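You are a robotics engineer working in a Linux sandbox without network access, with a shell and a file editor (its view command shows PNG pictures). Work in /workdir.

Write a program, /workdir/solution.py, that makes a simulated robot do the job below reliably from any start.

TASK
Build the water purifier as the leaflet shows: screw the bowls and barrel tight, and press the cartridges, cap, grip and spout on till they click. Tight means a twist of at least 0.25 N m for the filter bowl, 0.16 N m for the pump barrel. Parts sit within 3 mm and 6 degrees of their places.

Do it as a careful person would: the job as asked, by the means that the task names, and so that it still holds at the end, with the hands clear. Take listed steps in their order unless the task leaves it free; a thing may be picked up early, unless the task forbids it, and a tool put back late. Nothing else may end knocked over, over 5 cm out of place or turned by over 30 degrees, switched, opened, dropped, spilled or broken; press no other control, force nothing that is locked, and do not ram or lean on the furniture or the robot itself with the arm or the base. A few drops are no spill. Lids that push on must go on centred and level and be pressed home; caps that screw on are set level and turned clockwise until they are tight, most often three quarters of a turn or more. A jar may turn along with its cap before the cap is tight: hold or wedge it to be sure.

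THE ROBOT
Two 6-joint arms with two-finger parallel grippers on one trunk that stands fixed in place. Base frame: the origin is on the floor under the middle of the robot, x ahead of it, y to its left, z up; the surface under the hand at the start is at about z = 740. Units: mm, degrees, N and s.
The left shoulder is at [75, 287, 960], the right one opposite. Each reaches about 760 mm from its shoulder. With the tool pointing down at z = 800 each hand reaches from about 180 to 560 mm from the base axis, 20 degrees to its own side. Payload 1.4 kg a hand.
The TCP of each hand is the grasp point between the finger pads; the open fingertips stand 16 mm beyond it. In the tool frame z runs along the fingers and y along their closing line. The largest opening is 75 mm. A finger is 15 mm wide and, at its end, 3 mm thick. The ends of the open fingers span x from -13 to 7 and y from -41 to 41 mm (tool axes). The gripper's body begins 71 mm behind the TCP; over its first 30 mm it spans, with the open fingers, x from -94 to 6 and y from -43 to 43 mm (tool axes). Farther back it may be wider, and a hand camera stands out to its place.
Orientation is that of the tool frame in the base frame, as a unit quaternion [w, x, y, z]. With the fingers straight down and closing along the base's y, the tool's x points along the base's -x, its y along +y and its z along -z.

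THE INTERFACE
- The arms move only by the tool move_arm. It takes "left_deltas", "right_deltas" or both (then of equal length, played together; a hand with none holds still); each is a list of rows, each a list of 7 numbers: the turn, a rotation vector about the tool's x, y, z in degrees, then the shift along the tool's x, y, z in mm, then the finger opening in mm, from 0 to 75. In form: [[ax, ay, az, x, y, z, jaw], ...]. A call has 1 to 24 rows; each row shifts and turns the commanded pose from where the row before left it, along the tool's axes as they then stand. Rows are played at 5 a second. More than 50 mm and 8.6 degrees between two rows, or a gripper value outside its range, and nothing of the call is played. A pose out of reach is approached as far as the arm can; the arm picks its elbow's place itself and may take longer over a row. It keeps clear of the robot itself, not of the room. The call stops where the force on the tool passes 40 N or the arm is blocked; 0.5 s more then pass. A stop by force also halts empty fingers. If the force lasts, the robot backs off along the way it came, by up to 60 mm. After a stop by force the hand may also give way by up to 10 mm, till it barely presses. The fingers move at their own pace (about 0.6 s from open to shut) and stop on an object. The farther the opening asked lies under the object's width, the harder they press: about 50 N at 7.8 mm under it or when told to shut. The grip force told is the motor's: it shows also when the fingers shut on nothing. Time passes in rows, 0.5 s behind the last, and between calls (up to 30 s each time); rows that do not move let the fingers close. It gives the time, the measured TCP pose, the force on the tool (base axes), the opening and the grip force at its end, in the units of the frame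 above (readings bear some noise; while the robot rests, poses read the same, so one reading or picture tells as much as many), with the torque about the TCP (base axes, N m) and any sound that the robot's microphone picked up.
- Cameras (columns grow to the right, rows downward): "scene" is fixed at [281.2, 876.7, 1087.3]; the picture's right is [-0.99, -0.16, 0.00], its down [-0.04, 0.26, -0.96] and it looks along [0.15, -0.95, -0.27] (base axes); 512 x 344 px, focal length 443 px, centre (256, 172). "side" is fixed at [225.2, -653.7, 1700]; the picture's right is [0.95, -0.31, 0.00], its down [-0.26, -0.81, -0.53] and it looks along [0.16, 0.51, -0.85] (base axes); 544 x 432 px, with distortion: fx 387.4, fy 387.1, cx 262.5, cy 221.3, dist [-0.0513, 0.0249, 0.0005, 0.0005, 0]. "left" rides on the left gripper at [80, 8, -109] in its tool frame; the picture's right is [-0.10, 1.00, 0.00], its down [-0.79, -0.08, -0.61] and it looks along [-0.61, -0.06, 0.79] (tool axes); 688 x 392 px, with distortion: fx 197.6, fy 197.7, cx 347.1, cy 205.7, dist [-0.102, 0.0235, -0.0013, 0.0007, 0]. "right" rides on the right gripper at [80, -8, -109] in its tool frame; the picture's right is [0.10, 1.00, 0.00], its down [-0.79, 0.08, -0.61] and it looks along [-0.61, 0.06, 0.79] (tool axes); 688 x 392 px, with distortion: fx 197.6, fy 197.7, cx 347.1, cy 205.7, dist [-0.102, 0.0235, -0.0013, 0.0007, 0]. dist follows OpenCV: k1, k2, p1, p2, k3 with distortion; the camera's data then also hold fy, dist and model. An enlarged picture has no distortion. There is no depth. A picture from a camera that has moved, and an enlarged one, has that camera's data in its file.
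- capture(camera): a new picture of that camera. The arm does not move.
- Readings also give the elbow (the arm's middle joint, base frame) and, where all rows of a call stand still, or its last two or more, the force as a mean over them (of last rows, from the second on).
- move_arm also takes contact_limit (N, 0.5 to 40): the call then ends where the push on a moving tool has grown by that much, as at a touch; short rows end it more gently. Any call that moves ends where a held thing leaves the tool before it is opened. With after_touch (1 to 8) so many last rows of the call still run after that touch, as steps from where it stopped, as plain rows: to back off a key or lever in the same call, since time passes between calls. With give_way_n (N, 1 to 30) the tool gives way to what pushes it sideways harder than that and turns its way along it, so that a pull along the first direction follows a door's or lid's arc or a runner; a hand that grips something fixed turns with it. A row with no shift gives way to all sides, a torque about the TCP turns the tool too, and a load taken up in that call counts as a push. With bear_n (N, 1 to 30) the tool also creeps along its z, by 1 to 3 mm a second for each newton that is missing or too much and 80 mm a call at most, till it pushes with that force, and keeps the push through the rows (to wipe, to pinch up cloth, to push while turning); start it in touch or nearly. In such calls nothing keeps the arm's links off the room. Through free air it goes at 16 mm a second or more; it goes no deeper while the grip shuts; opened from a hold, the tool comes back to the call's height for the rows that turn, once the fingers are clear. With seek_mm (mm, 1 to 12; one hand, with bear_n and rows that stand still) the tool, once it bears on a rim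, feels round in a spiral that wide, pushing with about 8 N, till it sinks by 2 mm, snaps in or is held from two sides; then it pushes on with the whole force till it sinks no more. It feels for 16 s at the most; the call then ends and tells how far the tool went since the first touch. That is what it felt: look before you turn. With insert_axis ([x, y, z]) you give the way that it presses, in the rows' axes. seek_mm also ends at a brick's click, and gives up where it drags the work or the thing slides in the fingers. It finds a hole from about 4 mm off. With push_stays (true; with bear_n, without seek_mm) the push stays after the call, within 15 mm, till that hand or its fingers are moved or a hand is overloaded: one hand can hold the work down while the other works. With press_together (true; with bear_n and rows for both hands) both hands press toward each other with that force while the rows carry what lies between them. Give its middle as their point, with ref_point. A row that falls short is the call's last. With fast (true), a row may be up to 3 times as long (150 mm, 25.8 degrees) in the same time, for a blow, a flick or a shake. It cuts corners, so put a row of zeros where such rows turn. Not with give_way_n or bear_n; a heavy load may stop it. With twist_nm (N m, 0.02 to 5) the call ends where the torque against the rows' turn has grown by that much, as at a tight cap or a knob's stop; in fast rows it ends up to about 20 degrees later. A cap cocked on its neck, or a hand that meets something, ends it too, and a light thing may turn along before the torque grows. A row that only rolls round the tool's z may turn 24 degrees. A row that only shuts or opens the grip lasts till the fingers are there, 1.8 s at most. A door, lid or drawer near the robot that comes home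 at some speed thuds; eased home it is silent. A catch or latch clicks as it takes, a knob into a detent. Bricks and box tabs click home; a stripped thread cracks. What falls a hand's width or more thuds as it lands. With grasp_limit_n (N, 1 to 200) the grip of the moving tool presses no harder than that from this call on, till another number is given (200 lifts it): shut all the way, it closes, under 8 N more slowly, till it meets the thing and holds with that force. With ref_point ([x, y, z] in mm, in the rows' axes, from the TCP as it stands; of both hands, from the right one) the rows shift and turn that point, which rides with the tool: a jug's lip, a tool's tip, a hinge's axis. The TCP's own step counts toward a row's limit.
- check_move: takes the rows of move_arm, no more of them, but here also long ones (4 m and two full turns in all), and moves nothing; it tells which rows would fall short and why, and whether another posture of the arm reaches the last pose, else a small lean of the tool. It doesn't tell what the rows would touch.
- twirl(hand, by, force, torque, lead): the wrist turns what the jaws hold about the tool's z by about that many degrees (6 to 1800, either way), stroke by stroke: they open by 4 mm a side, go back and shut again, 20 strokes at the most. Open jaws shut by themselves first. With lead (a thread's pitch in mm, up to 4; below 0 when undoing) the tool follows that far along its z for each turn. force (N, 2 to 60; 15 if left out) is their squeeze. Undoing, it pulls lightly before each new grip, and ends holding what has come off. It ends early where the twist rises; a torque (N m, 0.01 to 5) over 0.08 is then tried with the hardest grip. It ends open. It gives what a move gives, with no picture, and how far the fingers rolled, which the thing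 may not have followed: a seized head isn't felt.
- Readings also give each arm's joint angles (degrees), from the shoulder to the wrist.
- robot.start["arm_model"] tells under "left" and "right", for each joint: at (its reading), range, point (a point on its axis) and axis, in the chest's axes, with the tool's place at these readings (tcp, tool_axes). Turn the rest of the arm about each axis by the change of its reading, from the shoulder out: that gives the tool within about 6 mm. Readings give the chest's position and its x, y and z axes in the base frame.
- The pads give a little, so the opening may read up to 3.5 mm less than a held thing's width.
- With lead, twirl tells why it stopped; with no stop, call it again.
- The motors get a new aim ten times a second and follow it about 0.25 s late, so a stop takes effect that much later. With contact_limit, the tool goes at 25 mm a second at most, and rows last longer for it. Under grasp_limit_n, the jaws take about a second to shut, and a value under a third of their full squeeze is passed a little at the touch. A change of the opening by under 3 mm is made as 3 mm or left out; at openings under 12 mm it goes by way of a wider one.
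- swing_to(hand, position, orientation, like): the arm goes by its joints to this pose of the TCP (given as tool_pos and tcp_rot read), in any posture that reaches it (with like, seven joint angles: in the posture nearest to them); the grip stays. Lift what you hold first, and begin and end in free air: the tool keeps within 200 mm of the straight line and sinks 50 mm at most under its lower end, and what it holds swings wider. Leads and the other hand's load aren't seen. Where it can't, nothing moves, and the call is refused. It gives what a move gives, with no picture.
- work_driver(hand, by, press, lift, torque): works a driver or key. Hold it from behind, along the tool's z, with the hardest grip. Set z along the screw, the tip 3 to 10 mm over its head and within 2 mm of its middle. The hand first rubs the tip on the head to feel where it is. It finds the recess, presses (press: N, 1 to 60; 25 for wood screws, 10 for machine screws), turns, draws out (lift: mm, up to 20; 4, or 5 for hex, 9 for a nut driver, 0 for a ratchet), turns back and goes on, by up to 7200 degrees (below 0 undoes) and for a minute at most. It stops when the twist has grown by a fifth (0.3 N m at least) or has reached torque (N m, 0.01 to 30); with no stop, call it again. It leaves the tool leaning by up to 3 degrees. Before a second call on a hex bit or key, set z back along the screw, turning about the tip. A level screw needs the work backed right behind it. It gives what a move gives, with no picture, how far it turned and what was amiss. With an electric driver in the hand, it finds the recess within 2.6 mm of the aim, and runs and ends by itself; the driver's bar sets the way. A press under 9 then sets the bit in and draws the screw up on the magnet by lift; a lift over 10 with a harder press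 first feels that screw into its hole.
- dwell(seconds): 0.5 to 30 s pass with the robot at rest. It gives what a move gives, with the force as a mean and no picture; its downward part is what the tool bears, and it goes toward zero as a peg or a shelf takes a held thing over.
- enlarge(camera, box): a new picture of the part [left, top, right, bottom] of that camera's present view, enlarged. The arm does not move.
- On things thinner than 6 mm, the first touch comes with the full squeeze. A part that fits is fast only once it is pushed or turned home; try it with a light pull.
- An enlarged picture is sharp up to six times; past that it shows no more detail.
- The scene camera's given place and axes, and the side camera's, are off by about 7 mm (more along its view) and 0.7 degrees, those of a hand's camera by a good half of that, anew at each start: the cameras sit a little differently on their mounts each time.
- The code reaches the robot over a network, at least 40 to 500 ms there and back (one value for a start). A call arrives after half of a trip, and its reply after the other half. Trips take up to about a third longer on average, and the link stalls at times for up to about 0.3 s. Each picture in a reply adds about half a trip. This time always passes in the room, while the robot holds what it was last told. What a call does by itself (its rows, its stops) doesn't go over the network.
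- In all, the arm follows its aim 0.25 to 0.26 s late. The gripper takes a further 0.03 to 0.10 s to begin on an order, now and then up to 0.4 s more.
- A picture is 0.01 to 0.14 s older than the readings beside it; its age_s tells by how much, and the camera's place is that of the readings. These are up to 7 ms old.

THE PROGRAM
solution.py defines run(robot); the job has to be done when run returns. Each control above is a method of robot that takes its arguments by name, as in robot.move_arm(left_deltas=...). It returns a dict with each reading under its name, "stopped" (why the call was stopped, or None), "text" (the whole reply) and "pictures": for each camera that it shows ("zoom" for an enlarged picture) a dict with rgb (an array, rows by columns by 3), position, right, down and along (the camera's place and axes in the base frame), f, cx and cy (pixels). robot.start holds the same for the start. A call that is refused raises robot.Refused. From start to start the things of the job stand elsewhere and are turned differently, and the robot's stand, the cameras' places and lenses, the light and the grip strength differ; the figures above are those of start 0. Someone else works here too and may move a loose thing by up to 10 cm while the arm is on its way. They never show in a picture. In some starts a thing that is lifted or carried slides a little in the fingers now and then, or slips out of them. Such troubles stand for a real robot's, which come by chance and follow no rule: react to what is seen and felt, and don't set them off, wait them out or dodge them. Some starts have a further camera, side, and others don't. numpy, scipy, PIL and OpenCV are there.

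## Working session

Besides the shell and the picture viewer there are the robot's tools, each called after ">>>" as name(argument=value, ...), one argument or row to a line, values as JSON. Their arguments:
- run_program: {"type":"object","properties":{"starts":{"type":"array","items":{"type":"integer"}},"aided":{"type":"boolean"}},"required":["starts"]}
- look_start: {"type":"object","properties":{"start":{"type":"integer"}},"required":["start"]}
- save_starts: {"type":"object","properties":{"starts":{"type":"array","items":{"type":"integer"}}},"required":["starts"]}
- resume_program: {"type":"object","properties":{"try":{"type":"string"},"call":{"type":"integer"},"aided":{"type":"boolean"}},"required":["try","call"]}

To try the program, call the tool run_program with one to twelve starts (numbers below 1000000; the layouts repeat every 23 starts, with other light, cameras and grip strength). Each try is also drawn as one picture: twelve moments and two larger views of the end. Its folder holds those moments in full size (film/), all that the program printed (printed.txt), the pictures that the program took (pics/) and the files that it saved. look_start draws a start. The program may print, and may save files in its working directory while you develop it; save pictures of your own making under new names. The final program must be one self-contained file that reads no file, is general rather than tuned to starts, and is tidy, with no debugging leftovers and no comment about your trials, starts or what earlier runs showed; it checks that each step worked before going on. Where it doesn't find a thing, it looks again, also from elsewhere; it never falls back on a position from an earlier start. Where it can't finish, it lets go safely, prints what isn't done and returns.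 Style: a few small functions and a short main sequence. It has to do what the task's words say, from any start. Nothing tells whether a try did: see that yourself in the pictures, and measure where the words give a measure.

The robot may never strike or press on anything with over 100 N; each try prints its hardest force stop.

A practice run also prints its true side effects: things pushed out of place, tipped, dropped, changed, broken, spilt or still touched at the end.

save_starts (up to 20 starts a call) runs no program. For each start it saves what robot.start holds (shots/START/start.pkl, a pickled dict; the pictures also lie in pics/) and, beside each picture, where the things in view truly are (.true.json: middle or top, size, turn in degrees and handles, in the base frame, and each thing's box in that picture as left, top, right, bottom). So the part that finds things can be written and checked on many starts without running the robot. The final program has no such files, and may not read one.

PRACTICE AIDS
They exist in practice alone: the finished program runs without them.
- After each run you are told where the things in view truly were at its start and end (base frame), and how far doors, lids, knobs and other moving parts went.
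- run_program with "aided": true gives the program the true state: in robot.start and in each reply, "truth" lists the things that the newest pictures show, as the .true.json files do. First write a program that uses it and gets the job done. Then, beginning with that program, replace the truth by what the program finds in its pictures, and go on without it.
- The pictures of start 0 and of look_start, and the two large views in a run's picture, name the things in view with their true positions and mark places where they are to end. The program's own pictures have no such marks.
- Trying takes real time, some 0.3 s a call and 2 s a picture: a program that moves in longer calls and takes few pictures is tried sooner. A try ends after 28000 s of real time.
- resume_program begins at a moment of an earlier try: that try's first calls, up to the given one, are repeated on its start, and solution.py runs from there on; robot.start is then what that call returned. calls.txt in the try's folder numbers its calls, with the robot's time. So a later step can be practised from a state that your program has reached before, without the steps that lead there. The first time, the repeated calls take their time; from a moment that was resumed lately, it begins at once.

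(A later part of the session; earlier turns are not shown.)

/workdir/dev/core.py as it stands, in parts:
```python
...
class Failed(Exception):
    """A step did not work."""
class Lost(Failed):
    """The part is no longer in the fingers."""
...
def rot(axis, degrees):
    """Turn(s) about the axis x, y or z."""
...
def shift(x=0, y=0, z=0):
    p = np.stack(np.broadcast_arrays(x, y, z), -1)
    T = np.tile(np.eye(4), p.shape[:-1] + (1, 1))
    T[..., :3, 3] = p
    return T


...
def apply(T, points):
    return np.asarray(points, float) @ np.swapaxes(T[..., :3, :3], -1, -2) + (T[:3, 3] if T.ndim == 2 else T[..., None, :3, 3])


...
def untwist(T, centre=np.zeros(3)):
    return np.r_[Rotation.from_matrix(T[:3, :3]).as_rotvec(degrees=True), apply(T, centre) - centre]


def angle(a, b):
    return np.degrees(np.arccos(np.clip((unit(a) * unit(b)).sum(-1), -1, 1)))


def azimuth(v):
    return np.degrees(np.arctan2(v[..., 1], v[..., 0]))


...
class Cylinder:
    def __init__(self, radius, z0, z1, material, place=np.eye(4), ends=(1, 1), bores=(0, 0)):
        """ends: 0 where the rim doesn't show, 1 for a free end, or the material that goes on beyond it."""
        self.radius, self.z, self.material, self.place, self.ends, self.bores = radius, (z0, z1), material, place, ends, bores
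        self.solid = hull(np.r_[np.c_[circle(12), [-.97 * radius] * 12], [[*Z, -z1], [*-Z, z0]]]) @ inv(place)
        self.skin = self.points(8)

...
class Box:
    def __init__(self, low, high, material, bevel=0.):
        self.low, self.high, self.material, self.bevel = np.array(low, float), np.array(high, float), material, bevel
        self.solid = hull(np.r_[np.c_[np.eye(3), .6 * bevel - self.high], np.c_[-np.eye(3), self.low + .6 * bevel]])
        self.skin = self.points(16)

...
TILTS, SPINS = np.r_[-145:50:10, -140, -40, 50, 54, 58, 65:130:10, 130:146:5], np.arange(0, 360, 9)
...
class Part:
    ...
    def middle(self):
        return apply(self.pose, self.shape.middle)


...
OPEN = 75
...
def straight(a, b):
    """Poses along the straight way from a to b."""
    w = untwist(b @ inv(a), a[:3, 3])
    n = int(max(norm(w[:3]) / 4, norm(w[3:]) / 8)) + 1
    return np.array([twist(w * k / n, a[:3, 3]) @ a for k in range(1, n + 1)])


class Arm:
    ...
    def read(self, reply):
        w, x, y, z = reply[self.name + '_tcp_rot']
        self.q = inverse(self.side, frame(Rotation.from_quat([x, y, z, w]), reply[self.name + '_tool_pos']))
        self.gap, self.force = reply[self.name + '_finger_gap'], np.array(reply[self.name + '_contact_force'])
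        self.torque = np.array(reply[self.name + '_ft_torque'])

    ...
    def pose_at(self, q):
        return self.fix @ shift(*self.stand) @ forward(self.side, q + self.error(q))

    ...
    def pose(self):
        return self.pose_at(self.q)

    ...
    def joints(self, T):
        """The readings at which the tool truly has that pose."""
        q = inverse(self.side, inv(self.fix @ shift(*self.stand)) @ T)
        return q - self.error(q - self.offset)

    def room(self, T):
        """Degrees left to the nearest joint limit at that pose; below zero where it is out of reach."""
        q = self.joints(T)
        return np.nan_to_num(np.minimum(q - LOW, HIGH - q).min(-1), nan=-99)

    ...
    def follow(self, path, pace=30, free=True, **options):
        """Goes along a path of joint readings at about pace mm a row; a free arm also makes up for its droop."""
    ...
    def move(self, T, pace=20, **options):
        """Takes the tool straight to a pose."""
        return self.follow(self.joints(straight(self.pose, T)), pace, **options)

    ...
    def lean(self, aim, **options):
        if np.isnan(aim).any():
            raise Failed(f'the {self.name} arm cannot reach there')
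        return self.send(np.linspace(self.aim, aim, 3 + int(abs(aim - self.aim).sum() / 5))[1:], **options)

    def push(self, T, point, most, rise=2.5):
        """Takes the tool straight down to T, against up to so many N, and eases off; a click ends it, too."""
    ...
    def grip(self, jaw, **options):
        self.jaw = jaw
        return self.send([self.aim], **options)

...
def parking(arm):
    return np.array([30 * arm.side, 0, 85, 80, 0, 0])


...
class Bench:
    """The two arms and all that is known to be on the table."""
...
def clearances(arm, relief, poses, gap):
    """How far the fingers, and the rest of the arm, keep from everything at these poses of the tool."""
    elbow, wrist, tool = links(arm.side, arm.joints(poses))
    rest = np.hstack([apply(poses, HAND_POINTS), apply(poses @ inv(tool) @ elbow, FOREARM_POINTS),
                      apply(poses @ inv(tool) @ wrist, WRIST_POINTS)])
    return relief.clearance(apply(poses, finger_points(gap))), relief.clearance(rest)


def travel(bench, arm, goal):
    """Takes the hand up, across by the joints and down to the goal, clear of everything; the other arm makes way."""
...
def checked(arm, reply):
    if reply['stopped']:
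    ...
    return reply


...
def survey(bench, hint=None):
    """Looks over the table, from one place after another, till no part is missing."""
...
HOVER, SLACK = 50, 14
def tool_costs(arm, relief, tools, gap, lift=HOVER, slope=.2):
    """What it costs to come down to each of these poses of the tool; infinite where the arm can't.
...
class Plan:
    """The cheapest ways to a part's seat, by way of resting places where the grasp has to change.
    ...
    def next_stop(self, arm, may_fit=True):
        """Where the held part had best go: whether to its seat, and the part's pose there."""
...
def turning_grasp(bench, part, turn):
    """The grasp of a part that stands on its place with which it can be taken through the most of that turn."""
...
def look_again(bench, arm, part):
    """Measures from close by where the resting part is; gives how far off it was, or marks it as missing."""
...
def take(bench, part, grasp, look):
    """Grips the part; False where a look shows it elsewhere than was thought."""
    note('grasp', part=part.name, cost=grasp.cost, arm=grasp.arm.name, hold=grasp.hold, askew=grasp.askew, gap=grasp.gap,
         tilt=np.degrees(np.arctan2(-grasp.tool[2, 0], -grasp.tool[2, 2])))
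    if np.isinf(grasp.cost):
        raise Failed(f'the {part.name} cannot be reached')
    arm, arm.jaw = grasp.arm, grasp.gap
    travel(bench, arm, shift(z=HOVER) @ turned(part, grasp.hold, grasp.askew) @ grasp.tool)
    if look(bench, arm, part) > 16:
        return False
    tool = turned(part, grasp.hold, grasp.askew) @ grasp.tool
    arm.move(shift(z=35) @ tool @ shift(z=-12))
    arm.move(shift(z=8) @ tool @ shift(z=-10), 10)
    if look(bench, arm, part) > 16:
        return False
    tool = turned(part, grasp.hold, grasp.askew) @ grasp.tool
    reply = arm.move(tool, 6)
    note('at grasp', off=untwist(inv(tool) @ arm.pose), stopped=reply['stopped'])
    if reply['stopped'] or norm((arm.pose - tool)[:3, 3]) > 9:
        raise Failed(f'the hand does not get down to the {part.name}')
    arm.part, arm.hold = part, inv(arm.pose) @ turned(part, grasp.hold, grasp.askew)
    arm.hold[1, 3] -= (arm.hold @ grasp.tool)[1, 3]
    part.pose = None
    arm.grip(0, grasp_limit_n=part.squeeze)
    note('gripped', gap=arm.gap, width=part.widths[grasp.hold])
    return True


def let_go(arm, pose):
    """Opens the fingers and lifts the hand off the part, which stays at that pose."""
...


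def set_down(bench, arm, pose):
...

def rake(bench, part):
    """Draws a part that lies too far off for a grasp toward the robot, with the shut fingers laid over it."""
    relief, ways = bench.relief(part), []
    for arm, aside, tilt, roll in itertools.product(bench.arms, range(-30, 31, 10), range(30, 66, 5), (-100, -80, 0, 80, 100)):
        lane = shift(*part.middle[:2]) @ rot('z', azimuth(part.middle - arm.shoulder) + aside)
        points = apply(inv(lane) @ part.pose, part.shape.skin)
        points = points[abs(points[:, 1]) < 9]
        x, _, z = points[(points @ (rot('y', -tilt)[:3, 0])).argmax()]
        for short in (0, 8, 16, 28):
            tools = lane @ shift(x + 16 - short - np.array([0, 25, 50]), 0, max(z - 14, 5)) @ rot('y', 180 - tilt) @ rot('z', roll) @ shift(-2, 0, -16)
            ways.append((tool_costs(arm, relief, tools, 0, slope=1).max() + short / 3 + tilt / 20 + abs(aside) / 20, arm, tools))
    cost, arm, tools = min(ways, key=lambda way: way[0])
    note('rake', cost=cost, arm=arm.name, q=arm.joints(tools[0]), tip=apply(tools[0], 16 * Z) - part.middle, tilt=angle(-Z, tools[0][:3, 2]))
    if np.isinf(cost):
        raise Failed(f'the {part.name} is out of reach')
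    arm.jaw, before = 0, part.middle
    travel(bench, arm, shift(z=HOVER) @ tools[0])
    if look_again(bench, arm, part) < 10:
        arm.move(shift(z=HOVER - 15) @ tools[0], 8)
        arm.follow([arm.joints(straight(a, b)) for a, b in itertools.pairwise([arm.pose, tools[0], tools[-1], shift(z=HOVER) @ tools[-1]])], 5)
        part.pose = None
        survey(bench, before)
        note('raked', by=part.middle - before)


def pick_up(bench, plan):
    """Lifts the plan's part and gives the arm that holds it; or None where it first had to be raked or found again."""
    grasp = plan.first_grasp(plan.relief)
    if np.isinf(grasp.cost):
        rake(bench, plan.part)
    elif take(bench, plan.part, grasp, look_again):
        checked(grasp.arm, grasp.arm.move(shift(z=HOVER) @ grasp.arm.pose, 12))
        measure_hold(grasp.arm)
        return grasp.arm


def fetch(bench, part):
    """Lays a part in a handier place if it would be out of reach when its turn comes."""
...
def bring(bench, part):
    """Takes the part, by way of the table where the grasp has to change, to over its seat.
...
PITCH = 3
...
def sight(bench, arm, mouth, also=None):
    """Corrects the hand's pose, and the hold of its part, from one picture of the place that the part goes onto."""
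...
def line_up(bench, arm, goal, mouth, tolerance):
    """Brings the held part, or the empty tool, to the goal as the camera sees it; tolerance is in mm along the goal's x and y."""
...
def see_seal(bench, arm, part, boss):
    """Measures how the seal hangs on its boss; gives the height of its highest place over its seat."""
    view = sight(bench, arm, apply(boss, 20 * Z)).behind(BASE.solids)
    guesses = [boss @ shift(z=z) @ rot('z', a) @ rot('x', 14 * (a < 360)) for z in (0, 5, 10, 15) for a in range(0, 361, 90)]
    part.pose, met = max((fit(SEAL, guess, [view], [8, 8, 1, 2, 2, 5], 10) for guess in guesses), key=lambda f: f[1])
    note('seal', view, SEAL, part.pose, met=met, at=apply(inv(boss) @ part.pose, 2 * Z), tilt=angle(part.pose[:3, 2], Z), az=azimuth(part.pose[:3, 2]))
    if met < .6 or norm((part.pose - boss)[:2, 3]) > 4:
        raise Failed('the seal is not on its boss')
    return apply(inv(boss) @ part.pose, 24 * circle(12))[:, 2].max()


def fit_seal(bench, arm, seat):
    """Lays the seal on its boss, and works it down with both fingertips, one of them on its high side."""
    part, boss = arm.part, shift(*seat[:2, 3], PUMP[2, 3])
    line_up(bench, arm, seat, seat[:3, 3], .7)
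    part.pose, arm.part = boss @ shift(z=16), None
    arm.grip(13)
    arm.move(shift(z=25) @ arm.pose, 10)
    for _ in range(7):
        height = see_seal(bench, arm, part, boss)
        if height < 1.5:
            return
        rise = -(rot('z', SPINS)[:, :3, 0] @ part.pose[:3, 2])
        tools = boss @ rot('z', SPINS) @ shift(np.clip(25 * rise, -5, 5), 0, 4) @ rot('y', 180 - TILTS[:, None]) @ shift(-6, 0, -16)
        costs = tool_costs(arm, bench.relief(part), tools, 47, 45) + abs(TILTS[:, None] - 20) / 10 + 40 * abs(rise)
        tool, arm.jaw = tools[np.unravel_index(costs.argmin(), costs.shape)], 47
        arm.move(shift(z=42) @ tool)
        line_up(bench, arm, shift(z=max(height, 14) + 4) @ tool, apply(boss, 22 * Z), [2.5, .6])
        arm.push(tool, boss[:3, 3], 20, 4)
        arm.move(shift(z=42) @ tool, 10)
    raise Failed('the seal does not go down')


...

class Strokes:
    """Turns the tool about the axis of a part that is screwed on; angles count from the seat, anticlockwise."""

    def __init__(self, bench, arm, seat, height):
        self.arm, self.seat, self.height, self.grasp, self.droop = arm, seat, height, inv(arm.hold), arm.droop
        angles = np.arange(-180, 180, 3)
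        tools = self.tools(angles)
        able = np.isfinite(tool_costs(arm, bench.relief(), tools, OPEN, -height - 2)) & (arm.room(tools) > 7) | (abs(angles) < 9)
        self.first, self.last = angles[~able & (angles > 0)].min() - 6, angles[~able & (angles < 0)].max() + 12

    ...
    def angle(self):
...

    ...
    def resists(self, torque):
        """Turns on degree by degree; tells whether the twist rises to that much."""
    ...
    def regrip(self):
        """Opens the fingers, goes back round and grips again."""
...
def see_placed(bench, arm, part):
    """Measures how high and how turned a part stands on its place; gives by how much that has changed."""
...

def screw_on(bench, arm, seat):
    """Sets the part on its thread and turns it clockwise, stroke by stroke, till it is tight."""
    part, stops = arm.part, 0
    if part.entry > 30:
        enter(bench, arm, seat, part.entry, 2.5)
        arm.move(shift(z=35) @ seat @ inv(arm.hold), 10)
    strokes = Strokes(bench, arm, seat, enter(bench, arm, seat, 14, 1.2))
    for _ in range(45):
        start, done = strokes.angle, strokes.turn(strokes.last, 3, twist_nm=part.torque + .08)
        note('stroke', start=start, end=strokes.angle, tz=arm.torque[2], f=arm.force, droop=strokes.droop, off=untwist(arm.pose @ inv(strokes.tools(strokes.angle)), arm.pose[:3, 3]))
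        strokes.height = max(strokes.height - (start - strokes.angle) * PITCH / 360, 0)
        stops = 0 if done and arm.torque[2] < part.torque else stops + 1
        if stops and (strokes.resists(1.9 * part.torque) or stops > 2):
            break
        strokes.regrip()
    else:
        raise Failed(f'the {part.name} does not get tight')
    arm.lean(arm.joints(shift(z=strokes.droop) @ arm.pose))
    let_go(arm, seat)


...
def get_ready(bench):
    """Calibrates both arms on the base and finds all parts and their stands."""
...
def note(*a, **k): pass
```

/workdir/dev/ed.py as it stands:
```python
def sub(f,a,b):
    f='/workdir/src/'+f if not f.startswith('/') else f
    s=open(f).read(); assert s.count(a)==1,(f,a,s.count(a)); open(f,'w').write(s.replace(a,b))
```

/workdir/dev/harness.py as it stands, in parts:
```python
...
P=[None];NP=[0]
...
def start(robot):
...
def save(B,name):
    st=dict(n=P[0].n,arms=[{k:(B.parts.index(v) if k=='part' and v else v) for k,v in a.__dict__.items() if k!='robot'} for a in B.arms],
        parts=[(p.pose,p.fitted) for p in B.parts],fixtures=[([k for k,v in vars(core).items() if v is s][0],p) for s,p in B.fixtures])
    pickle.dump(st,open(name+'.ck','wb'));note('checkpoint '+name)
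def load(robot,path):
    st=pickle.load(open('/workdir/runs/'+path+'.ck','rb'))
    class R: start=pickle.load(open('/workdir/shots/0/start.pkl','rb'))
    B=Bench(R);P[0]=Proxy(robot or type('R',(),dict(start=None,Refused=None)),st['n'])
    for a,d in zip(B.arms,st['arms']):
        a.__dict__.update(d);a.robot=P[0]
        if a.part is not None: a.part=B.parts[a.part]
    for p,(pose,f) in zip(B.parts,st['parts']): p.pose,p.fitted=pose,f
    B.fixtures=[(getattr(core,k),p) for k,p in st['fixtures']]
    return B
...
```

>>> run_program(
  starts=[2,8,12,14],
)

```text
start 2: the program ran to its end; ended at 184 s after 81 calls; force stops 0; side effects: none; picture: runs/040_start2/film.png
truly, at the start (base frame, mm): bowl seal middle [500.0, -288.0, 752.0], turned -90.0 degrees; bowl seal middle [500.0, -372.0, 752.0], turned -90.0 degrees; pump piston middle [610.0, 210.0, 806.0], turned -90.0 degrees; sediment cartridge middle [611.0, -280.0, 756.0], turned -104.0 degrees; carbon cartridge middle [423.0, -98.0, 756.0], turned -29.0 degrees; filter bowl middle [640.0, -72.0, 767.0], turned -82.0 degrees; filter bowl middle [425.0, -472.0, 767.0], turned -46.0 degrees; pump barrel middle [451.0, 238.0, 756.0], turned 45.0 degrees; barrel cap middle [389.0, 0.0, 747.0], turned -22.0 degrees; pump grip middle [722.0, 67.0, 755.0], turned 97.0 degrees; purifier spout middle [592.0, 306.0, 747.0], turned -20.0 degrees
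truly, at the end (base frame, mm): bowl seal middle [500.0, -288.0, 752.0], turned -90.0 degrees; bowl seal middle [500.0, -372.0, 752.0], turned -90.0 degrees; pump piston middle [610.0, 210.0, 806.0], turned -90.0 degrees; sediment cartridge middle [611.0, -280.0, 756.0], turned -104.0 degrees; carbon cartridge middle [423.0, -98.0, 756.0], turned -29.0 degrees; filter bowl middle [640.0, -72.0, 767.0], turned -82.0 degrees; filter bowl middle [425.0, -472.0, 767.0], turned -46.0 degrees; pump barrel middle [451.0, 238.0, 756.0], turned 45.0 degrees; barrel cap middle [389.0, 0.0, 747.0], turned -22.0 degrees; pump grip middle [722.0, 67.0, 755.0], turned 97.0 degrees; purifier spout middle [592.0, 306.0, 747.0], turned -20.0 degrees
EXC B,p);note('now',d=B.distance(p.middle))
    ~~~~~~~~~^^^^^
  File "/workdir/dev/core.py", line 1161, in rake
    raise Failed(f'the {part.name} is out of reach')
core.Failed: the grip is out of reach

start 8: the program ran to its end; ended at 306 s after 157 calls; force stops 0; side effects: none; picture: runs/040_start8/film.png
truly, at the start (base frame, mm): bowl seal middle [450.0, -288.0, 752.0], turned -90.0 degrees; bowl seal middle [450.0, -372.0, 752.0], turned -90.0 degrees; pump piston middle [560.0, 210.0, 806.0], turned -90.0 degrees; sediment cartridge middle [777.0, -368.0, 756.0], turned -107.0 degrees; carbon cartridge middle [427.0, -133.0, 756.0], turned -5.0 degrees; filter bowl middle [571.0, -229.0, 767.0], turned 164.0 degrees; filter bowl middle [624.0, -47.0, 767.0], turned 95.0 degrees; pump barrel middle [397.0, 29.0, 756.0], turned 64.0 degrees; barrel cap middle [443.0, 198.0, 747.0], turned 37.0 degrees; pump grip middle [650.0, 211.0, 755.0], turned 32.0 degrees; purifier spout middle [490.0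, 414.0, 747.0], turned -3.0 degrees
truly, at the end (base frame, mm): bowl seal middle [450.0, -288.0, 752.0], turned -90.0 degrees; bowl seal middle [450.0, -372.0, 752.0], turned -90.0 degrees; pump piston middle [560.0, 210.0, 806.0], turned -90.0 degrees; sediment cartridge middle [723.0, -361.0, 757.0], turned 162.0 degrees; carbon cartridge middle [427.0, -133.0, 756.0], turned -5.0 degrees; filter bowl middle [571.0, -229.0, 767.0], turned 164.0 degrees; filter bowl middle [624.0, -47.0, 767.0], turned 95.0 degrees; pump barrel middle [397.0, 29.0, 756.0], turned 64.0 degrees; barrel cap middle [443.0, 198.0, 747.0], turned 37.0 degrees; pump grip middle [650.0, 211.0, 755.0], turned 32.0 degrees; purifier spout middle [490.0, 414.0, 747.0], turned -3.0 degrees

start 12: the program ran to its end; ended at 198 s after 98 calls; force stops 0; side effects: none; picture: runs/040_start12/film.png
truly, at the start (base frame, mm): bowl seal middle [450.0, -388.0, 752.0], turned -90.0 degrees; bowl seal middle [450.0, -472.0, 752.0], turned -90.0 degrees; pump piston middle [560.0, 110.0, 806.0], turned -90.0 degrees; sediment cartridge middle [639.0, -414.0, 756.0], turned -101.0 degrees; carbon cartridge middle [767.0, -356.0, 756.0], turned -136.0 degrees; filter bowl middle [310.0, -350.0, 767.0], turned 7.0 degrees; filter bowl middle [454.0, -306.0, 767.0], turned 132.0 degrees; pump barrel middle [306.0, -186.0, 756.0], turned -68.0 degrees; barrel cap middle [406.0, -5.0, 747.0], turned -25.0 degrees; pump grip middle [438.0, 69.0, 755.0], turned 134.0 degrees; purifier spout middle [671.0, -184.0, 747.0], turned 146.0 degrees
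truly, at the end (base frame, mm): bowl seal middle [450.0, -388.0, 752.0], turned -90.0 degrees; bowl seal middle [450.0, -472.0, 752.0], turned -90.0 degrees; pump piston middle [560.0, 110.0, 806.0], turned -90.0 degrees; sediment cartridge middle [639.0, -414.0, 756.0], turned -101.0 degrees; carbon cartridge middle [727.0, -345.0, 756.0], turned 132.0 degrees; filter bowl middle [310.0, -350.0, 767.0], turned 7.0 degrees; filter bowl middle [454.0, -306.0, 767.0], turned 132.0 degrees; pump barrel middle [306.0, -186.0, 756.0], turned -68.0 degrees; barrel cap middle [406.0, -5.0, 747.0], turned -25.0 degrees; pump grip middle [438.0, 69.0, 755.0], turned 134.0 degrees; purifier spout middle [671.0, -184.0, 747.0], turned 146.0 degrees; leaflet middle [871.0, -67.0, 873.0], turned -88.0 degrees

start 14: the program ran to its end; ended at 195 s after 97 calls; force stops 0; side effects: none; picture: runs/040_start14/film.png
truly, at the start (base frame, mm): bowl seal middle [450.0, -288.0, 752.0], turned -90.0 degrees; bowl seal middle [450.0, -372.0, 752.0], turned -90.0 degrees; pump piston middle [560.0, 210.0, 806.0], turned -90.0 degrees; sediment cartridge middle [630.0, -290.0, 756.0], turned -148.0 degrees; carbon cartridge middle [601.0, -443.0, 756.0], turned 51.0 degrees; filter bowl middle [668.0, -95.0, 767.0], turned -143.0 degrees; filter bowl middle [331.0, -361.0, 767.0], turned -12.0 degrees; pump barrel middle [513.0, 178.0, 756.0], turned 45.0 degrees; barrel cap middle [397.0, 163.0, 747.0], turned 29.0 degrees; pump grip middle [419.0, 258.0, 755.0], turned 29.0 degrees; purifier spout middle [697.0, 31.0, 747.0], turned -88.0 degrees
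truly, at the end (base frame, mm): bowl seal middle [450.0, -288.0, 752.0], turned -90.0 degrees; bowl seal middle [450.0, -372.0, 752.0], turned -90.0 degrees; pump piston middle [560.0, 210.0, 806.0], turned -90.0 degrees; sediment cartridge middle [630.0, -290.0, 756.0], turned -148.0 degrees; carbon cartridge middle [601.0, -443.0, 756.0], turned 51.0 degrees; filter bowl middle [668.0, -95.0, 767.0], turned -143.0 degrees; filter bowl middle [331.0, -361.0, 767.0], turned -12.0 degrees; pump barrel middle [513.0, 178.0, 756.0], turned 45.0 degrees; barrel cap middle [397.0, 163.0, 747.0], turned 29.0 degrees; pump grip middle [419.0, 258.0, 755.0], turned 29.0 degrees; purifier spout middle [657.0, 46.0, 747.0], turned -90.0 degrees; leaflet middle [865.0, -112.0, 873.0], turned -92.0 degrees
```

```bash
cd /workdir; for s in 2 8 12 14; do echo == $s; cut -c1-220 runs/040_start$s/log.txt | grep -v '^ ' | tail -22; done; python3 - <<'EOF'
import pickle
d=pickle.load(open('/workdir/shots/0/start.pkl','rb'))
print([j['range'] for j in d['arm_model']['left']['joints']] if 'joints' in d['arm_model']['left'] else d['arm_model']['left'])
EOF
```

```text
== 2
81 183s checkpoint ready 
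81 183s far part=grip d=714.17
81 183s rake cost=inf arm=left q=[-13.2 nan nan nan 18.0 -66.9] tip=[25.6 -26.4 -2.7] tilt=30.00
81 183s EXC Traceback (most recent call last):
core.Failed: the grip is out of reach
== 8
139 258s checkpoint ready 
139 258s far part=sediment cartridge d=721.30
139 258s rake cost=9.73 arm=right q=[-7.1 86.7 36.5 -3.2 6.8 82.2] tip=[21.1 -7.8 1.2] tilt=60.00
141 265s look_again #1 score=0.66 off=[-0.4 0.2 -0.8 -1.7 -8.9 0.3]
148 279s raked by=[-24.1 2.4 0.5]
148 279s now d=697.05
148 279s rake cost=8.58 arm=right q=[-0.5 85.3 35.9 3.7 3.6 -79.2] tip=[29.6 -0.7 -2.3] tilt=55.00
150 291s look_again #2 score=0.63 off=[-0.3 0.1 -0.6 1.1 1.5 -1.1]
157 304s raked by=[-32.9 -2.6 1.0]
== 12
89 168s checkpoint ready 
89 168s far part=carbon cartridge d=703.39
89 168s rake cost=12.04 arm=right q=[2.0 85.7 38.7 -4.5 14.4 -69.4] tip=[18.9 -3.1 1.1] tilt=60.00
91 182s look_again #1 score=0.67 off=[-0.0 0.1 0.2 4.6 2.5 1.9]
98 195s raked by=[-35.8 12.0 0.6]
98 195s now d=666.74
== 14
88 165s checkpoint ready 
88 165s far part=spout d=683.06
88 165s rake cost=6.80 arm=left q=[-19.0 80.0 35.7 27.7 1.9 -98.2] tip=[-4.1 3.9 -2.8] tilt=35.00
91 179s look_again #1 score=0.26 off=[-0.0 0.1 0.2 3.5 -1.6 -1.2]
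97 193s raked by=[-35.8 16.3 -0.6]
97 193s now d=643.72
{'at': [39.55, 7.64, 0.0, 88.45, 83.46, 89.6, 39.32], 'range': [[-148.0, 173.0], [-88.0, 118.0], [0.0, 0.0], [2.0, 175.0], [-88.0, 88.0], [2.0, 178.0], [-118.0, 118.0]], 'point': [[60.0, 300.0, -40.9], [75.4, 287.2, 0.0], [75.4, 287.2, 0.0], [102.5, 264.9, 261.7], [295.2, 105.7, 295.3], [326.1, 80.2, 221.6], [295.7, 105.0, 186.0]], 'axis': [[0.0, 0.0, -1.0], [0.6368, 0.771, 0.0], [0.0, 0.0, 0.0], [0.6368, 0.771, 0.0], [0.6368, 0.771, 0.0], [0.771, -0.6368, 0.0078], [-0.0016, 0.0103, 0.9999]], 'slides': [False, False, False, False, False, False, False], 'tcp': [251.9, 103.8, 55.0], 'tool_axes': [[-1.0, 0.0042, -0.0016], [0.0042, 0.9999, -0.0103], [0.0016, -0.0103, -0.9999]]}
```

```bash
cd /workdir/dev; cat > t1.py <<'EOF'
from harness import *
B=load(None,'040_start2/ready');part=B.parts[9];arm=B.arms[0]
print(part.middle,arm.stand,arm.offset,arm.sag)
relief=B.relief(part)
for tilt in (50,55,60,65):
  for roll in (-100,-90,-80,80,90,100):
    lane = shift(*part.middle[:2]) @ rot('z', azimuth(part.middle - arm.shoulder))
    tools = lane @ shift(15 - np.array([0, 25, 50]), 0, 13) @ rot('y', 180 - tilt) @ rot('z', roll) @ shift(-2, 0, -16)
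    print(tilt,roll,arm.room(tools),arm.room(shift(z=50)@tools),clearances(arm,relief,tools[1:],0))
EOF
python3 t1.py 2>&1 | grep -v Warn | sed 's/array//g'
```

```text
[159.89  95.89  14.31] [-575.59   27.78 -739.19] [ 0.07 -0.73  0.14 -3.3  -0.96 -1.06] [ 0.33 -0.02  0.23]
50 -100 [-3.44 18.04 18.18] [ 0.17 18.04 18.18] (([10.3,  2. ]), ([ -1.15, -17.  ]))
50 -90 [-99.    17.16  28.19] [-9.62 18.48 28.19] (([10.93, 10.  ]), ([ 10.  , -84.22]))
50 -80 [-99.    13.69  29.79] [-99.    14.64  30.48] (([10.3, 10.3]), ([15.39,  6.  ]))
50 80 [-99.    13.69  29.79] [-99.    14.64  30.48] (([ 5.66, 10.3 ]), ([  2.  , -50.59]))
50 90 [-99.    17.16  26.08] [-9.62 18.48 26.08] (([10.  ,  7.75]), ([  0.98, -50.49]))
50 100 [-3.44 15.92 16.06] [ 0.17 15.92 16.06] (([ 5.75, -4.26]), ([-17.8 , -32.31]))
55 -100 [ 9.56 17.76 17.89] [13.23 17.76 17.89] (([10.11,  2.  ]), ([-10.48, -93.73]))
55 -90 [ 5.86 24.83 27.91] [ 9.37 27.03 27.91] (([10.79, 10.  ]), ([  3.63, -93.49]))
55 -80 [ 1.52 22.54 36.14] [ 4.93 24.42 37.67] (([10.11, 10.11]), ([10. ,  2.8]))
55 80 [ 1.52 22.54 35.73] [ 4.93 24.42 35.73] (([ 6., 10.]), ([  2.  , -53.74]))
55 90 [ 5.86 24.83 25.79] [ 9.37 25.66 25.79] (([6.42, 2.47]), ([ -8.29, -60.41]))
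55 100 [ 9.56 15.65 15.77] [13.23 15.65 15.77] (([  6.  , -10.95]), ([-25.43, -46.23]))
60 -100 [16.39 17.45 17.56] [17.34 17.45 17.56] (([8.15, 2.  ]), ([ -19.83, -103.19]))
60 -90 [14.22 27.47 27.58] [18.36 27.47 27.58] (([10.66, 10.  ]), ([   1.26, -102.94]))
60 -80 [11.91 28.5  37.53] [15.76 31.25 37.53] (([9.95, 9.95]), ([ 6.  , -5.74]))
60 80 [11.91 28.5  35.41] [15.76 31.25 35.41] (([6.  , 7.43]), ([-81.87, -56.55]))
60 90 [14.22 25.35 25.47] [18.36 25.35 25.47] (([ 6.  , -2.76]), ([-63.51, -63.49]))
60 100 [15.23 15.33 15.45] [15.23 15.33 15.45] (([  6.  , -17.65]), ([-26.8 , -55.77]))
65 -100 [17.01 17.1  17.21] [17.01 17.1  17.21] (([1.48, 1.48]), ([ -29.12, -112.75]))
65 -90 [19.05 27.12 27.22] [24.05 27.12 27.22] (([10.55, 10.  ]), ([  -8.29, -112.49]))
65 -80 [17.76 32.44 37.18] [22.41 36.08 37.18] (([9.8, 9.8]), ([  1.04, -14.34]))
65 80 [17.76 32.44 35.06] [22.41 34.96 35.06] (([6. , 3.3]), ([-86.31, -66.58]))
65 90 [19.05 25.01 25.11] [24.05 25.01 25.11] (([ 6.  , -8.46]), ([-75.33, -66.23]))
65 100 [14.9  14.99 15.09] [14.9  14.99 15.09] (([  1.48, -24.32]), ([-58.23, -68.84]))
```

```bash
cd /workdir/dev; python3 - <<'EOF'
from ed import sub
s=open('/workdir/src/i_hands.py').read()
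a,b=s.index('def rake'),s.index('def pick_up')
s=s[:a]+'''def rake(bench, part):
    """Draws a part that lies too far off for a grasp toward the robot, with the shut fingers laid over it."""
    arm, start, end = raking_stroke(bench, part)
    arm.jaw, before = 0, part.middle
    travel(bench, arm, shift(z=HOVER) @ start)
    if look_again(bench, arm, part) < 5:
        arm.move(shift(z=HOVER - 15) @ start, 8)
        arm.follow([arm.joints(straight(a, b)) for a, b in ((arm.pose, start), (start, end), (end, shift(z=HOVER) @ end))], 5)
        part.pose = None
        survey(bench, before)
        note('raked', by=part.middle - before)


'''+s[b:]
open('/workdir/src/i_hands.py','w').write(s)
s=open('/workdir/src/h_plan.py').read().rstrip()+'''


def raking_stroke(bench, part):
    """The arm, and the first and last pose of its tool, for drawing the part closer."""
    relief, ways = bench.relief(part), []
    for arm, aside, tilt in itertools.product(bench.arms, range(-30, 31, 10), range(30, 66, 5)):
        lane = shift(*part.middle[:2]) @ rot('z', azimuth(part.middle - arm.shoulder) + aside)
        points = apply(inv(lane) @ part.pose, part.shape.skin)
        points = points[abs(points[:, 1]) < 9]
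        x, _, z = points[(points @ rot('y', -tilt)[:3, 0]).argmax()]
        for short, roll in itertools.product((0, 8, 16, 28), (-100, -90, -80, -65, 0, 65, 80, 90, 100)):
            tips = lane @ shift(x + 16 - short - np.array([0, 25, 38, 50]), 0, max(z - 14, 5))
            tools = tips @ rot('y', 180 - tilt) @ rot('z', roll) @ shift(-2, 0, -16)
            costs = np.maximum.accumulate(tool_costs(arm, relief, tools, 0, slope=1)) + [np.inf, 8, 4, 0]
            ways.append((costs.min() + short / 3 + tilt / 20 + abs(aside) / 20, arm, tools[0], tools[costs.argmin()]))
    cost, arm, start, end = min(ways, key=lambda way: way[0])
    note('rake', cost=cost, arm=arm.name, q=arm.joints(start), tip=apply(start, 16 * Z) - part.middle, tilt=angle(-Z, start[:3, 2]), way=norm(start - end))
    if np.isinf(cost):
        raise Failed(f'the {part.name} is out of reach')
    return arm, start, end


'''
open('/workdir/src/h_plan.py','w').write(s)

s=open('/workdir/src/j_fit.py').read()
a,b=s.index('def fit_seal'),s.index('class Strokes')
s=s[:a]+'''def lay_seal(bench, arm, seat):
    line_up(bench, arm, seat, seat[:3, 3], .7)
    arm.part.pose, arm.part.placed, arm.part = shift(z=-6) @ seat, True, None
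    arm.grip(13)
    arm.move(shift(z=25) @ arm.pose, 10)


def work_seal_down(bench, arm, part):
    """Presses the seal down its boss with both fingertips, one of them on its high side."""
    boss = part.seat @ shift(z=-22)
    for _ in range(7):
        height = see_seal(bench, arm, part, boss)
        if height < 1.5:
            return
        rise = -(rot('z', SPINS)[:, :3, 0] @ part.pose[:3, 2])
        tools = boss @ rot('z', SPINS) @ shift(np.clip(25 * rise, -5, 5), 0, 4) @ rot('y', 180 - TILTS[:, None]) @ shift(-6, 0, -16)
        costs = tool_costs(arm, bench.relief(part), tools, 47, 45) + abs(TILTS[:, None] - 20) / 10 + 40 * abs(rise)
        tool, arm.jaw = tools[np.unravel_index(costs.argmin(), costs.shape)], 47
        arm.move(shift(z=42) @ tool)
        line_up(bench, arm, shift(z=max(height, 14) + 4) @ tool, apply(boss, 22 * Z), [2.5, .6])
        arm.push(tool, boss[:3, 3], 20, 4)
        arm.move(shift(z=42) @ tool, 10)
    raise Failed('the seal does not go down')


def held_seat(arm):
    """The held part's seat, turned as the part now is."""
    return arm.part.seat @ rot('z', azimuth((inv(arm.part.seat) @ arm.pose @ arm.hold)[:3, 0]))


def held_height(arm):
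    return (arm.pose @ arm.hold - arm.part.seat)[2, 3]


def enter(bench, arm, seat, mouth_height, tolerance):
    """Lines the held part up and lets it down with a light push, till it has passed the mouth."""
    mouth = apply(seat, mouth_height * Z)
    if held_height(arm) > mouth_height + 30:
        checked(arm, arm.move(shift(z=mouth_height + 21) @ seat @ inv(arm.hold), 10))
    for _ in range(6):
        line_up(bench, arm, shift(z=mouth_height + 4) @ seat, mouth, tolerance)
        arm.push(shift(z=max(mouth_height - 16, -3)) @ seat @ inv(arm.hold), mouth, 5)
        sight(bench, arm, mouth)
        note('entered', off=untwist(arm.pose @ arm.hold @ inv(seat), seat[:3, 3]), mouth=mouth_height)
        if held_height(arm) < mouth_height - 2:
            return
    raise Failed(f'the {arm.part.name} does not go on')


def press_home(bench, arm):
    """Presses the part down till it clicks."""
    seat = held_seat(arm)
    if not arm.part.fast:
        arm.push(shift(z=-20) @ seat @ inv(arm.hold), seat[:3, 3], 32)


def swivel(bench, arm):
    """Turns the spout in its socket, as far as this grasp allows, and presses it home once it points the right way."""
    part = arm.part
    for _ in range(3):
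        sight(bench, arm, part.seat[:3, 3])
        seat = shift(z=held_height(arm)) @ held_seat(arm)
        turn = azimuth((inv(seat) @ part.seat)[:3, 0])
        note('swivel', turn=turn, off=untwist(arm.pose @ arm.hold @ inv(part.seat), part.seat[:3, 3]))
        if abs(turn) < 2:
            return press_home(bench, arm)
        tools = seat @ rot('z', np.linspace(0, turn, 2 + int(abs(turn) / 3))) @ inv(arm.hold)
        able = np.cumprod(np.isfinite(tool_costs(arm, bench.relief(), tools[1:], arm.gap + SLACK, 8))) > 0
        if not able.any():
            return
        arm.follow(arm.joints(tools[1:][able]), 10, twist_nm=.6)


def lower_piston(bench, arm):
    seat = held_seat(arm)
    checked(arm, arm.move(shift(z=8) @ seat @ inv(arm.hold), 8))
    arm.push(shift(z=-3) @ seat @ inv(arm.hold), seat[:3, 3], 4)
    arm.part.fast = True


'''+s[b:]
a=s.index('def screw_on')
s=s[:a]+'''def screw_on(bench, arm):
    """Turns the part clockwise on its thread, stroke by stroke, till it is tight."""
    part, strokes, stops = arm.part, Strokes(bench, arm), 0
    for _ in range(45):
        start, done = strokes.angle, strokes.turn(strokes.last, 3, twist_nm=part.torque + .08)
        note('stroke', start=start, end=strokes.angle, tz=arm.torque[2], f=arm.force, droop=strokes.droop, off=untwist(arm.pose @ inv(strokes.tools(strokes.angle)), arm.pose[:3, 3]))
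        strokes.height = max(strokes.height - (start - strokes.angle) * PITCH / 360, 0)
        stops = 0 if done and arm.torque[2] < part.torque else stops + 1
        if stops and (strokes.resists(1.9 * part.torque) or stops > 2):
            part.fast = True
            break
        strokes.regrip()
    arm.lean(arm.joints(shift(z=strokes.droop) @ arm.pose))


'''
open('/workdir/src/j_fit.py','w').write(s)
sub('j_fit.py','''    def __init__(self, bench, arm, seat, height):
        self.arm, self.seat, self.height, self.grasp, self.droop = arm, seat, height, inv(arm.hold), arm.droop''','''    def __init__(self, bench, arm):
        self.arm, self.seat, self.height, self.grasp, self.droop = arm, held_seat(arm), held_height(arm), inv(arm.hold), arm.droop''')
sub('j_fit.py','OPEN, -height - 2)','OPEN, -self.height - 2)')
sub('j_fit.py',"""    if met < .6 or norm((part.pose - boss)[:2, 3]) > 4:
        raise Failed('the seal is not on its boss')""","""    if met < .6 or norm((part.pose - boss)[:2, 3]) > 4:
        raise Lost('the seal is not on its boss')""")
sub('i_hands.py',"    part.pose = None\n    arm.grip(0,","    part.pose, part.last_seen = None, part.middle\n    arm.grip(0,")
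s=open('/workdir/src/k_main.py').read().rstrip()+'''


def place(bench, part):
    """Sets the part loosely on its place; gives the arm that did."""
    arm, seat = bring(bench, part)
    if part.name == 'seal':
        lay_seal(bench, arm, seat)
    else:
        for height, tolerance in part.mouths:
            enter(bench, arm, seat, height, tolerance)
        part.placed = True
    return arm


def fasten(bench, arm, part):
    """Screws or presses a placed part home, taking it anew until a look shows that it is."""
    work = screw_on if part.torque else swivel if part.keyed else lower_piston if part.name == 'piston' else press_home
    for _ in range(7):
        if arm.part:
            work(bench, arm)
            let_go(arm, shift(z=0 if part.fast else held_height(arm)) @ held_seat(arm))
        see_placed(bench, arm, part)
        turn = azimuth((inv(part.pose) @ part.seat)[:3, 0]) if part.keyed else 0
        if part.fast and (part.pose - part.seat)[2, 3] < 2.5 and abs(turn) < 5:
            return
        part.fast, grasp = False, turning_grasp(bench, part, -80 if part.torque else turn)
        arm = grasp.arm
        take(bench, part, grasp, see_placed)
    raise Failed(f'the {part.name} does not go home')


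def free_hands(bench):
    """After a mishap: leaves what a hand still holds on its place or on the table."""
    for arm in bench.arms:
        part = arm.part
        if part and arm.gap < 2:
            part.last_seen, arm.part, arm.jaw = apply(arm.pose @ arm.hold, part.shape.middle), None, OPEN
        elif part and part.placed:
            let_go(arm, arm.pose @ arm.hold)
        elif part:
            set_down(bench, arm, Plan(bench, part).next_stop(arm, may_fit=False)[1])


def install(bench, part):
    """Fits one part; after a mishap it looks for the part anew and tries again."""
    for _ in range(5):
        try:
            if part.pose is None:
                survey(bench, part.last_seen)
            arm = min(bench.arms, key=lambda arm: norm(arm.pose - part.seat)) if part.placed else place(bench, part)
            (work_seal_down if part.name == 'seal' else fasten)(bench, arm, part)
            part.fitted = True
            return
        except Failed as failure:
            print(f'Trying again: {failure}.')
            note('RETRY', why=str(failure))
            if isinstance(failure, Lost):
                part.pose, part.placed = None, False
            free_hands(bench)
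    raise Failed(f'the {part.name} could not be fitted')


def run(robot):
    bench = Bench(robot)
    try:
        get_ready(bench)
        for part in bench.parts:
            fetch(bench, part)
        for part in bench.parts:
            install(bench, part)
        print('The purifier is built.')
    except Failed as failure:
        print(f'Stopped: {failure}. Not fitted:', ', '.join(part.name for part in bench.parts if not part.fitted))
    for arm in bench.arms:
        travel(bench, arm, arm.pose_at(parking(arm)))
'''
open('/workdir/src/k_main.py','w').write(s)
EOF
sh build.sh; cat > ../solution.py <<'EOF'
import sys; sys.path.insert(0,'/workdir/dev')
from harness import *
@guarded
def run(robot):
    B=start(robot);get_ready(B);save(B,'ready')
    for i in (6,7,8,9,10)[::-1]: fetch(B,B.parts[i])
    for i in (10,6,7,8,9):
        try: install(B,B.parts[i])
        except Failed as e: note('GIVEUP',e=str(e))
        save(B,'done%d'%i)
EOF
python3 - <<'EOF'
from ed import sub
sub('/workdir/dev/harness.py',"parts=[(p.pose,p.fitted) for p in B.parts]","parts=[(p.pose,p.fitted) for p in B.parts],more=[(p.placed,p.fast,p.last_seen) for p in B.parts]")
sub('/workdir/dev/harness.py',"    B.fixtures=[(getattr","    for p,m in zip(B.parts,st.get('more',[])): p.placed,p.fast,p.last_seen=m\n    B.fixtures=[(getattr")
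EOF
python3 -m pyflakes core.py; echo ok
```

```text
ok
python3.13: No module named pyflakes
```

```bash
cd /workdir/dev; cat >> harness.py <<'EOF'

NOW=[None]
_note=note
def note(tag,*a,**k):
    _note(tag,*a,**k)
    if tag in('entered','placed','swivel') and NOW[0] and P[0].truth:
        T=P[0].truth
        for key,t in T.items():
            if key[0].endswith(NOW[0]) or NOW[0] in('cap','grip') and 'piston' in key[0]: _note('  true',n=key[0],c=t['centre'],yaw=t['yaw'],tilt=t['tilt'],z=t['foot_top_z'])
core.note=note
_install=core.install
def install(B,p):
    NOW[0]=p.name;note('=== '+p.name);_install(B,p);note('=== done')
core.install=install
EOF
```

```text
(no output)
```

>>> run_program(
  starts=[7,3],
  aided=true,
)

```text
start 7: the program ran to its end; ended at 2442 s after 1429 calls; force stops 0; side effects: none; picture: runs/041_start7/film.png
truly, at the start (base frame, mm): bowl seal middle [450.0, -288.0, 752.0], turned -90.0 degrees; bowl seal middle [450.0, -372.0, 752.0], turned -90.0 degrees; pump piston middle [560.0, 210.0, 806.0], turned -90.0 degrees; sediment cartridge middle [398.0, -79.0, 756.0], turned -111.0 degrees; carbon cartridge middle [282.0, -100.0, 756.0], turned 150.0 degrees; filter bowl middle [608.0, -10.0, 767.0], turned -49.0 degrees; filter bowl middle [658.0, -157.0, 767.0], turned 80.0 degrees; pump barrel middle [672.0, 307.0, 756.0], turned -90.0 degrees; barrel cap middle [373.0, 239.0, 747.0], turned 6.0 degrees; pump grip middle [497.0, 429.0, 755.0], turned -146.0 degrees; purifier spout middle [379.0, 79.0, 747.0], turned 42.0 degrees
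truly, at the end (base frame, mm): bowl seal middle [450.0, -288.0, 752.0], turned -90.0 degrees; bowl seal middle [450.0, -372.0, 752.0], turned -90.0 degrees; pump piston middle [508.0, 76.0, 842.0], turned -104.0 degrees; sediment cartridge middle [398.0, -79.0, 756.0], turned -111.0 degrees; carbon cartridge middle [282.0, -100.0, 756.0], turned 150.0 degrees; filter bowl middle [608.0, -10.0, 767.0], turned -49.0 degrees; filter bowl middle [658.0, -157.0, 767.0], turned 80.0 degrees; pump barrel middle [410.0, 318.0, 756.0], turned -162.0 degrees; barrel cap middle [507.0, 76.0, 792.0], turned 81.0 degrees; pump grip middle [508.0, 76.0, 909.0], turned 135.0 degrees; purifier spout middle [491.0, -150.0, 813.0], turned 165.0 degrees; leaflet middle [864.0, -7.0, 873.0], turned -89.0 degrees
Trying again: the hand could not be lined up.
Trying again: the spout is not on its place.
Trying again: not to be found: spout.
Trying again: not to be found: spout.
Trying again: not to be found: spout.
Trying again: not to be found: spout.
Trying again: the barrel is out of reach.
Trying again: the barrel is out of reach.
Trying again: the barrel is out of reach.
Trying again: the barrel is out of reach.
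Trying again: the cap is not on its place.
Trying again: not to be found: cap.
Trying again: not to be found: cap.
Trying again: not to be found: cap.
Trying again: not to be found: cap.

start 3: the program ran to its end; ended at 1586 s after 1006 calls; force stops 1, the hardest at 74 N; side effects: none; picture: runs/041_start3/film.png
truly, at the start (base frame, mm): bowl seal middle [450.0, -88.0, 752.0], turned -90.0 degrees; bowl seal middle [450.0, -172.0, 752.0], turned -90.0 degrees; pump piston middle [560.0, 410.0, 806.0], turned -90.0 degrees; sediment cartridge middle [645.0, 24.0, 756.0], turned 123.0 degrees; carbon cartridge middle [623.0, -245.0, 756.0], turned -66.0 degrees; filter bowl middle [416.0, 96.0, 767.0], turned -133.0 degrees; filter bowl middle [445.0, -320.0, 767.0], turned 30.0 degrees; pump barrel middle [659.0, 259.0, 756.0], turned -171.0 degrees; barrel cap middle [481.0, 411.0, 747.0], turned -114.0 degrees; pump grip middle [648.0, 430.0, 755.0], turned 29.0 degrees; purifier spout middle [369.0, 370.0, 747.0], turned 109.0 degrees
truly, at the end (base frame, mm): bowl seal middle [450.0, -88.0, 752.0], turned -90.0 degrees; bowl seal middle [450.0, -172.0, 752.0], turned -90.0 degrees; pump piston middle [509.0, 275.0, 842.0], turned -139.0 degrees; sediment cartridge middle [645.0, 24.0, 756.0], turned 123.0 degrees; carbon cartridge middle [623.0, -245.0, 756.0], turned -66.0 degrees; filter bowl middle [416.0, 96.0, 767.0], turned -133.0 degrees; filter bowl middle [445.0, -320.0, 767.0], turned 30.0 degrees; pump barrel middle [510.0, 275.0, 816.0], turned -87.0 degrees; barrel cap middle [510.0, 275.0, 865.0], turned -114.0 degrees; pump grip middle [509.0, 275.0, 909.0], turned 18.0 degrees; purifier spout middle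 [506.0, 26.0, 811.0], turned -101.0 degrees; leaflet middle [859.0, 160.0, 873.0], turned -83.0 degrees
Trying again: the left arm cannot reach there.
Trying again: the spout does not go home.
Trying again: the spout slipped out of the fingers.
Trying again: not to be found: spout.
Trying again: not to be found: spout.
```

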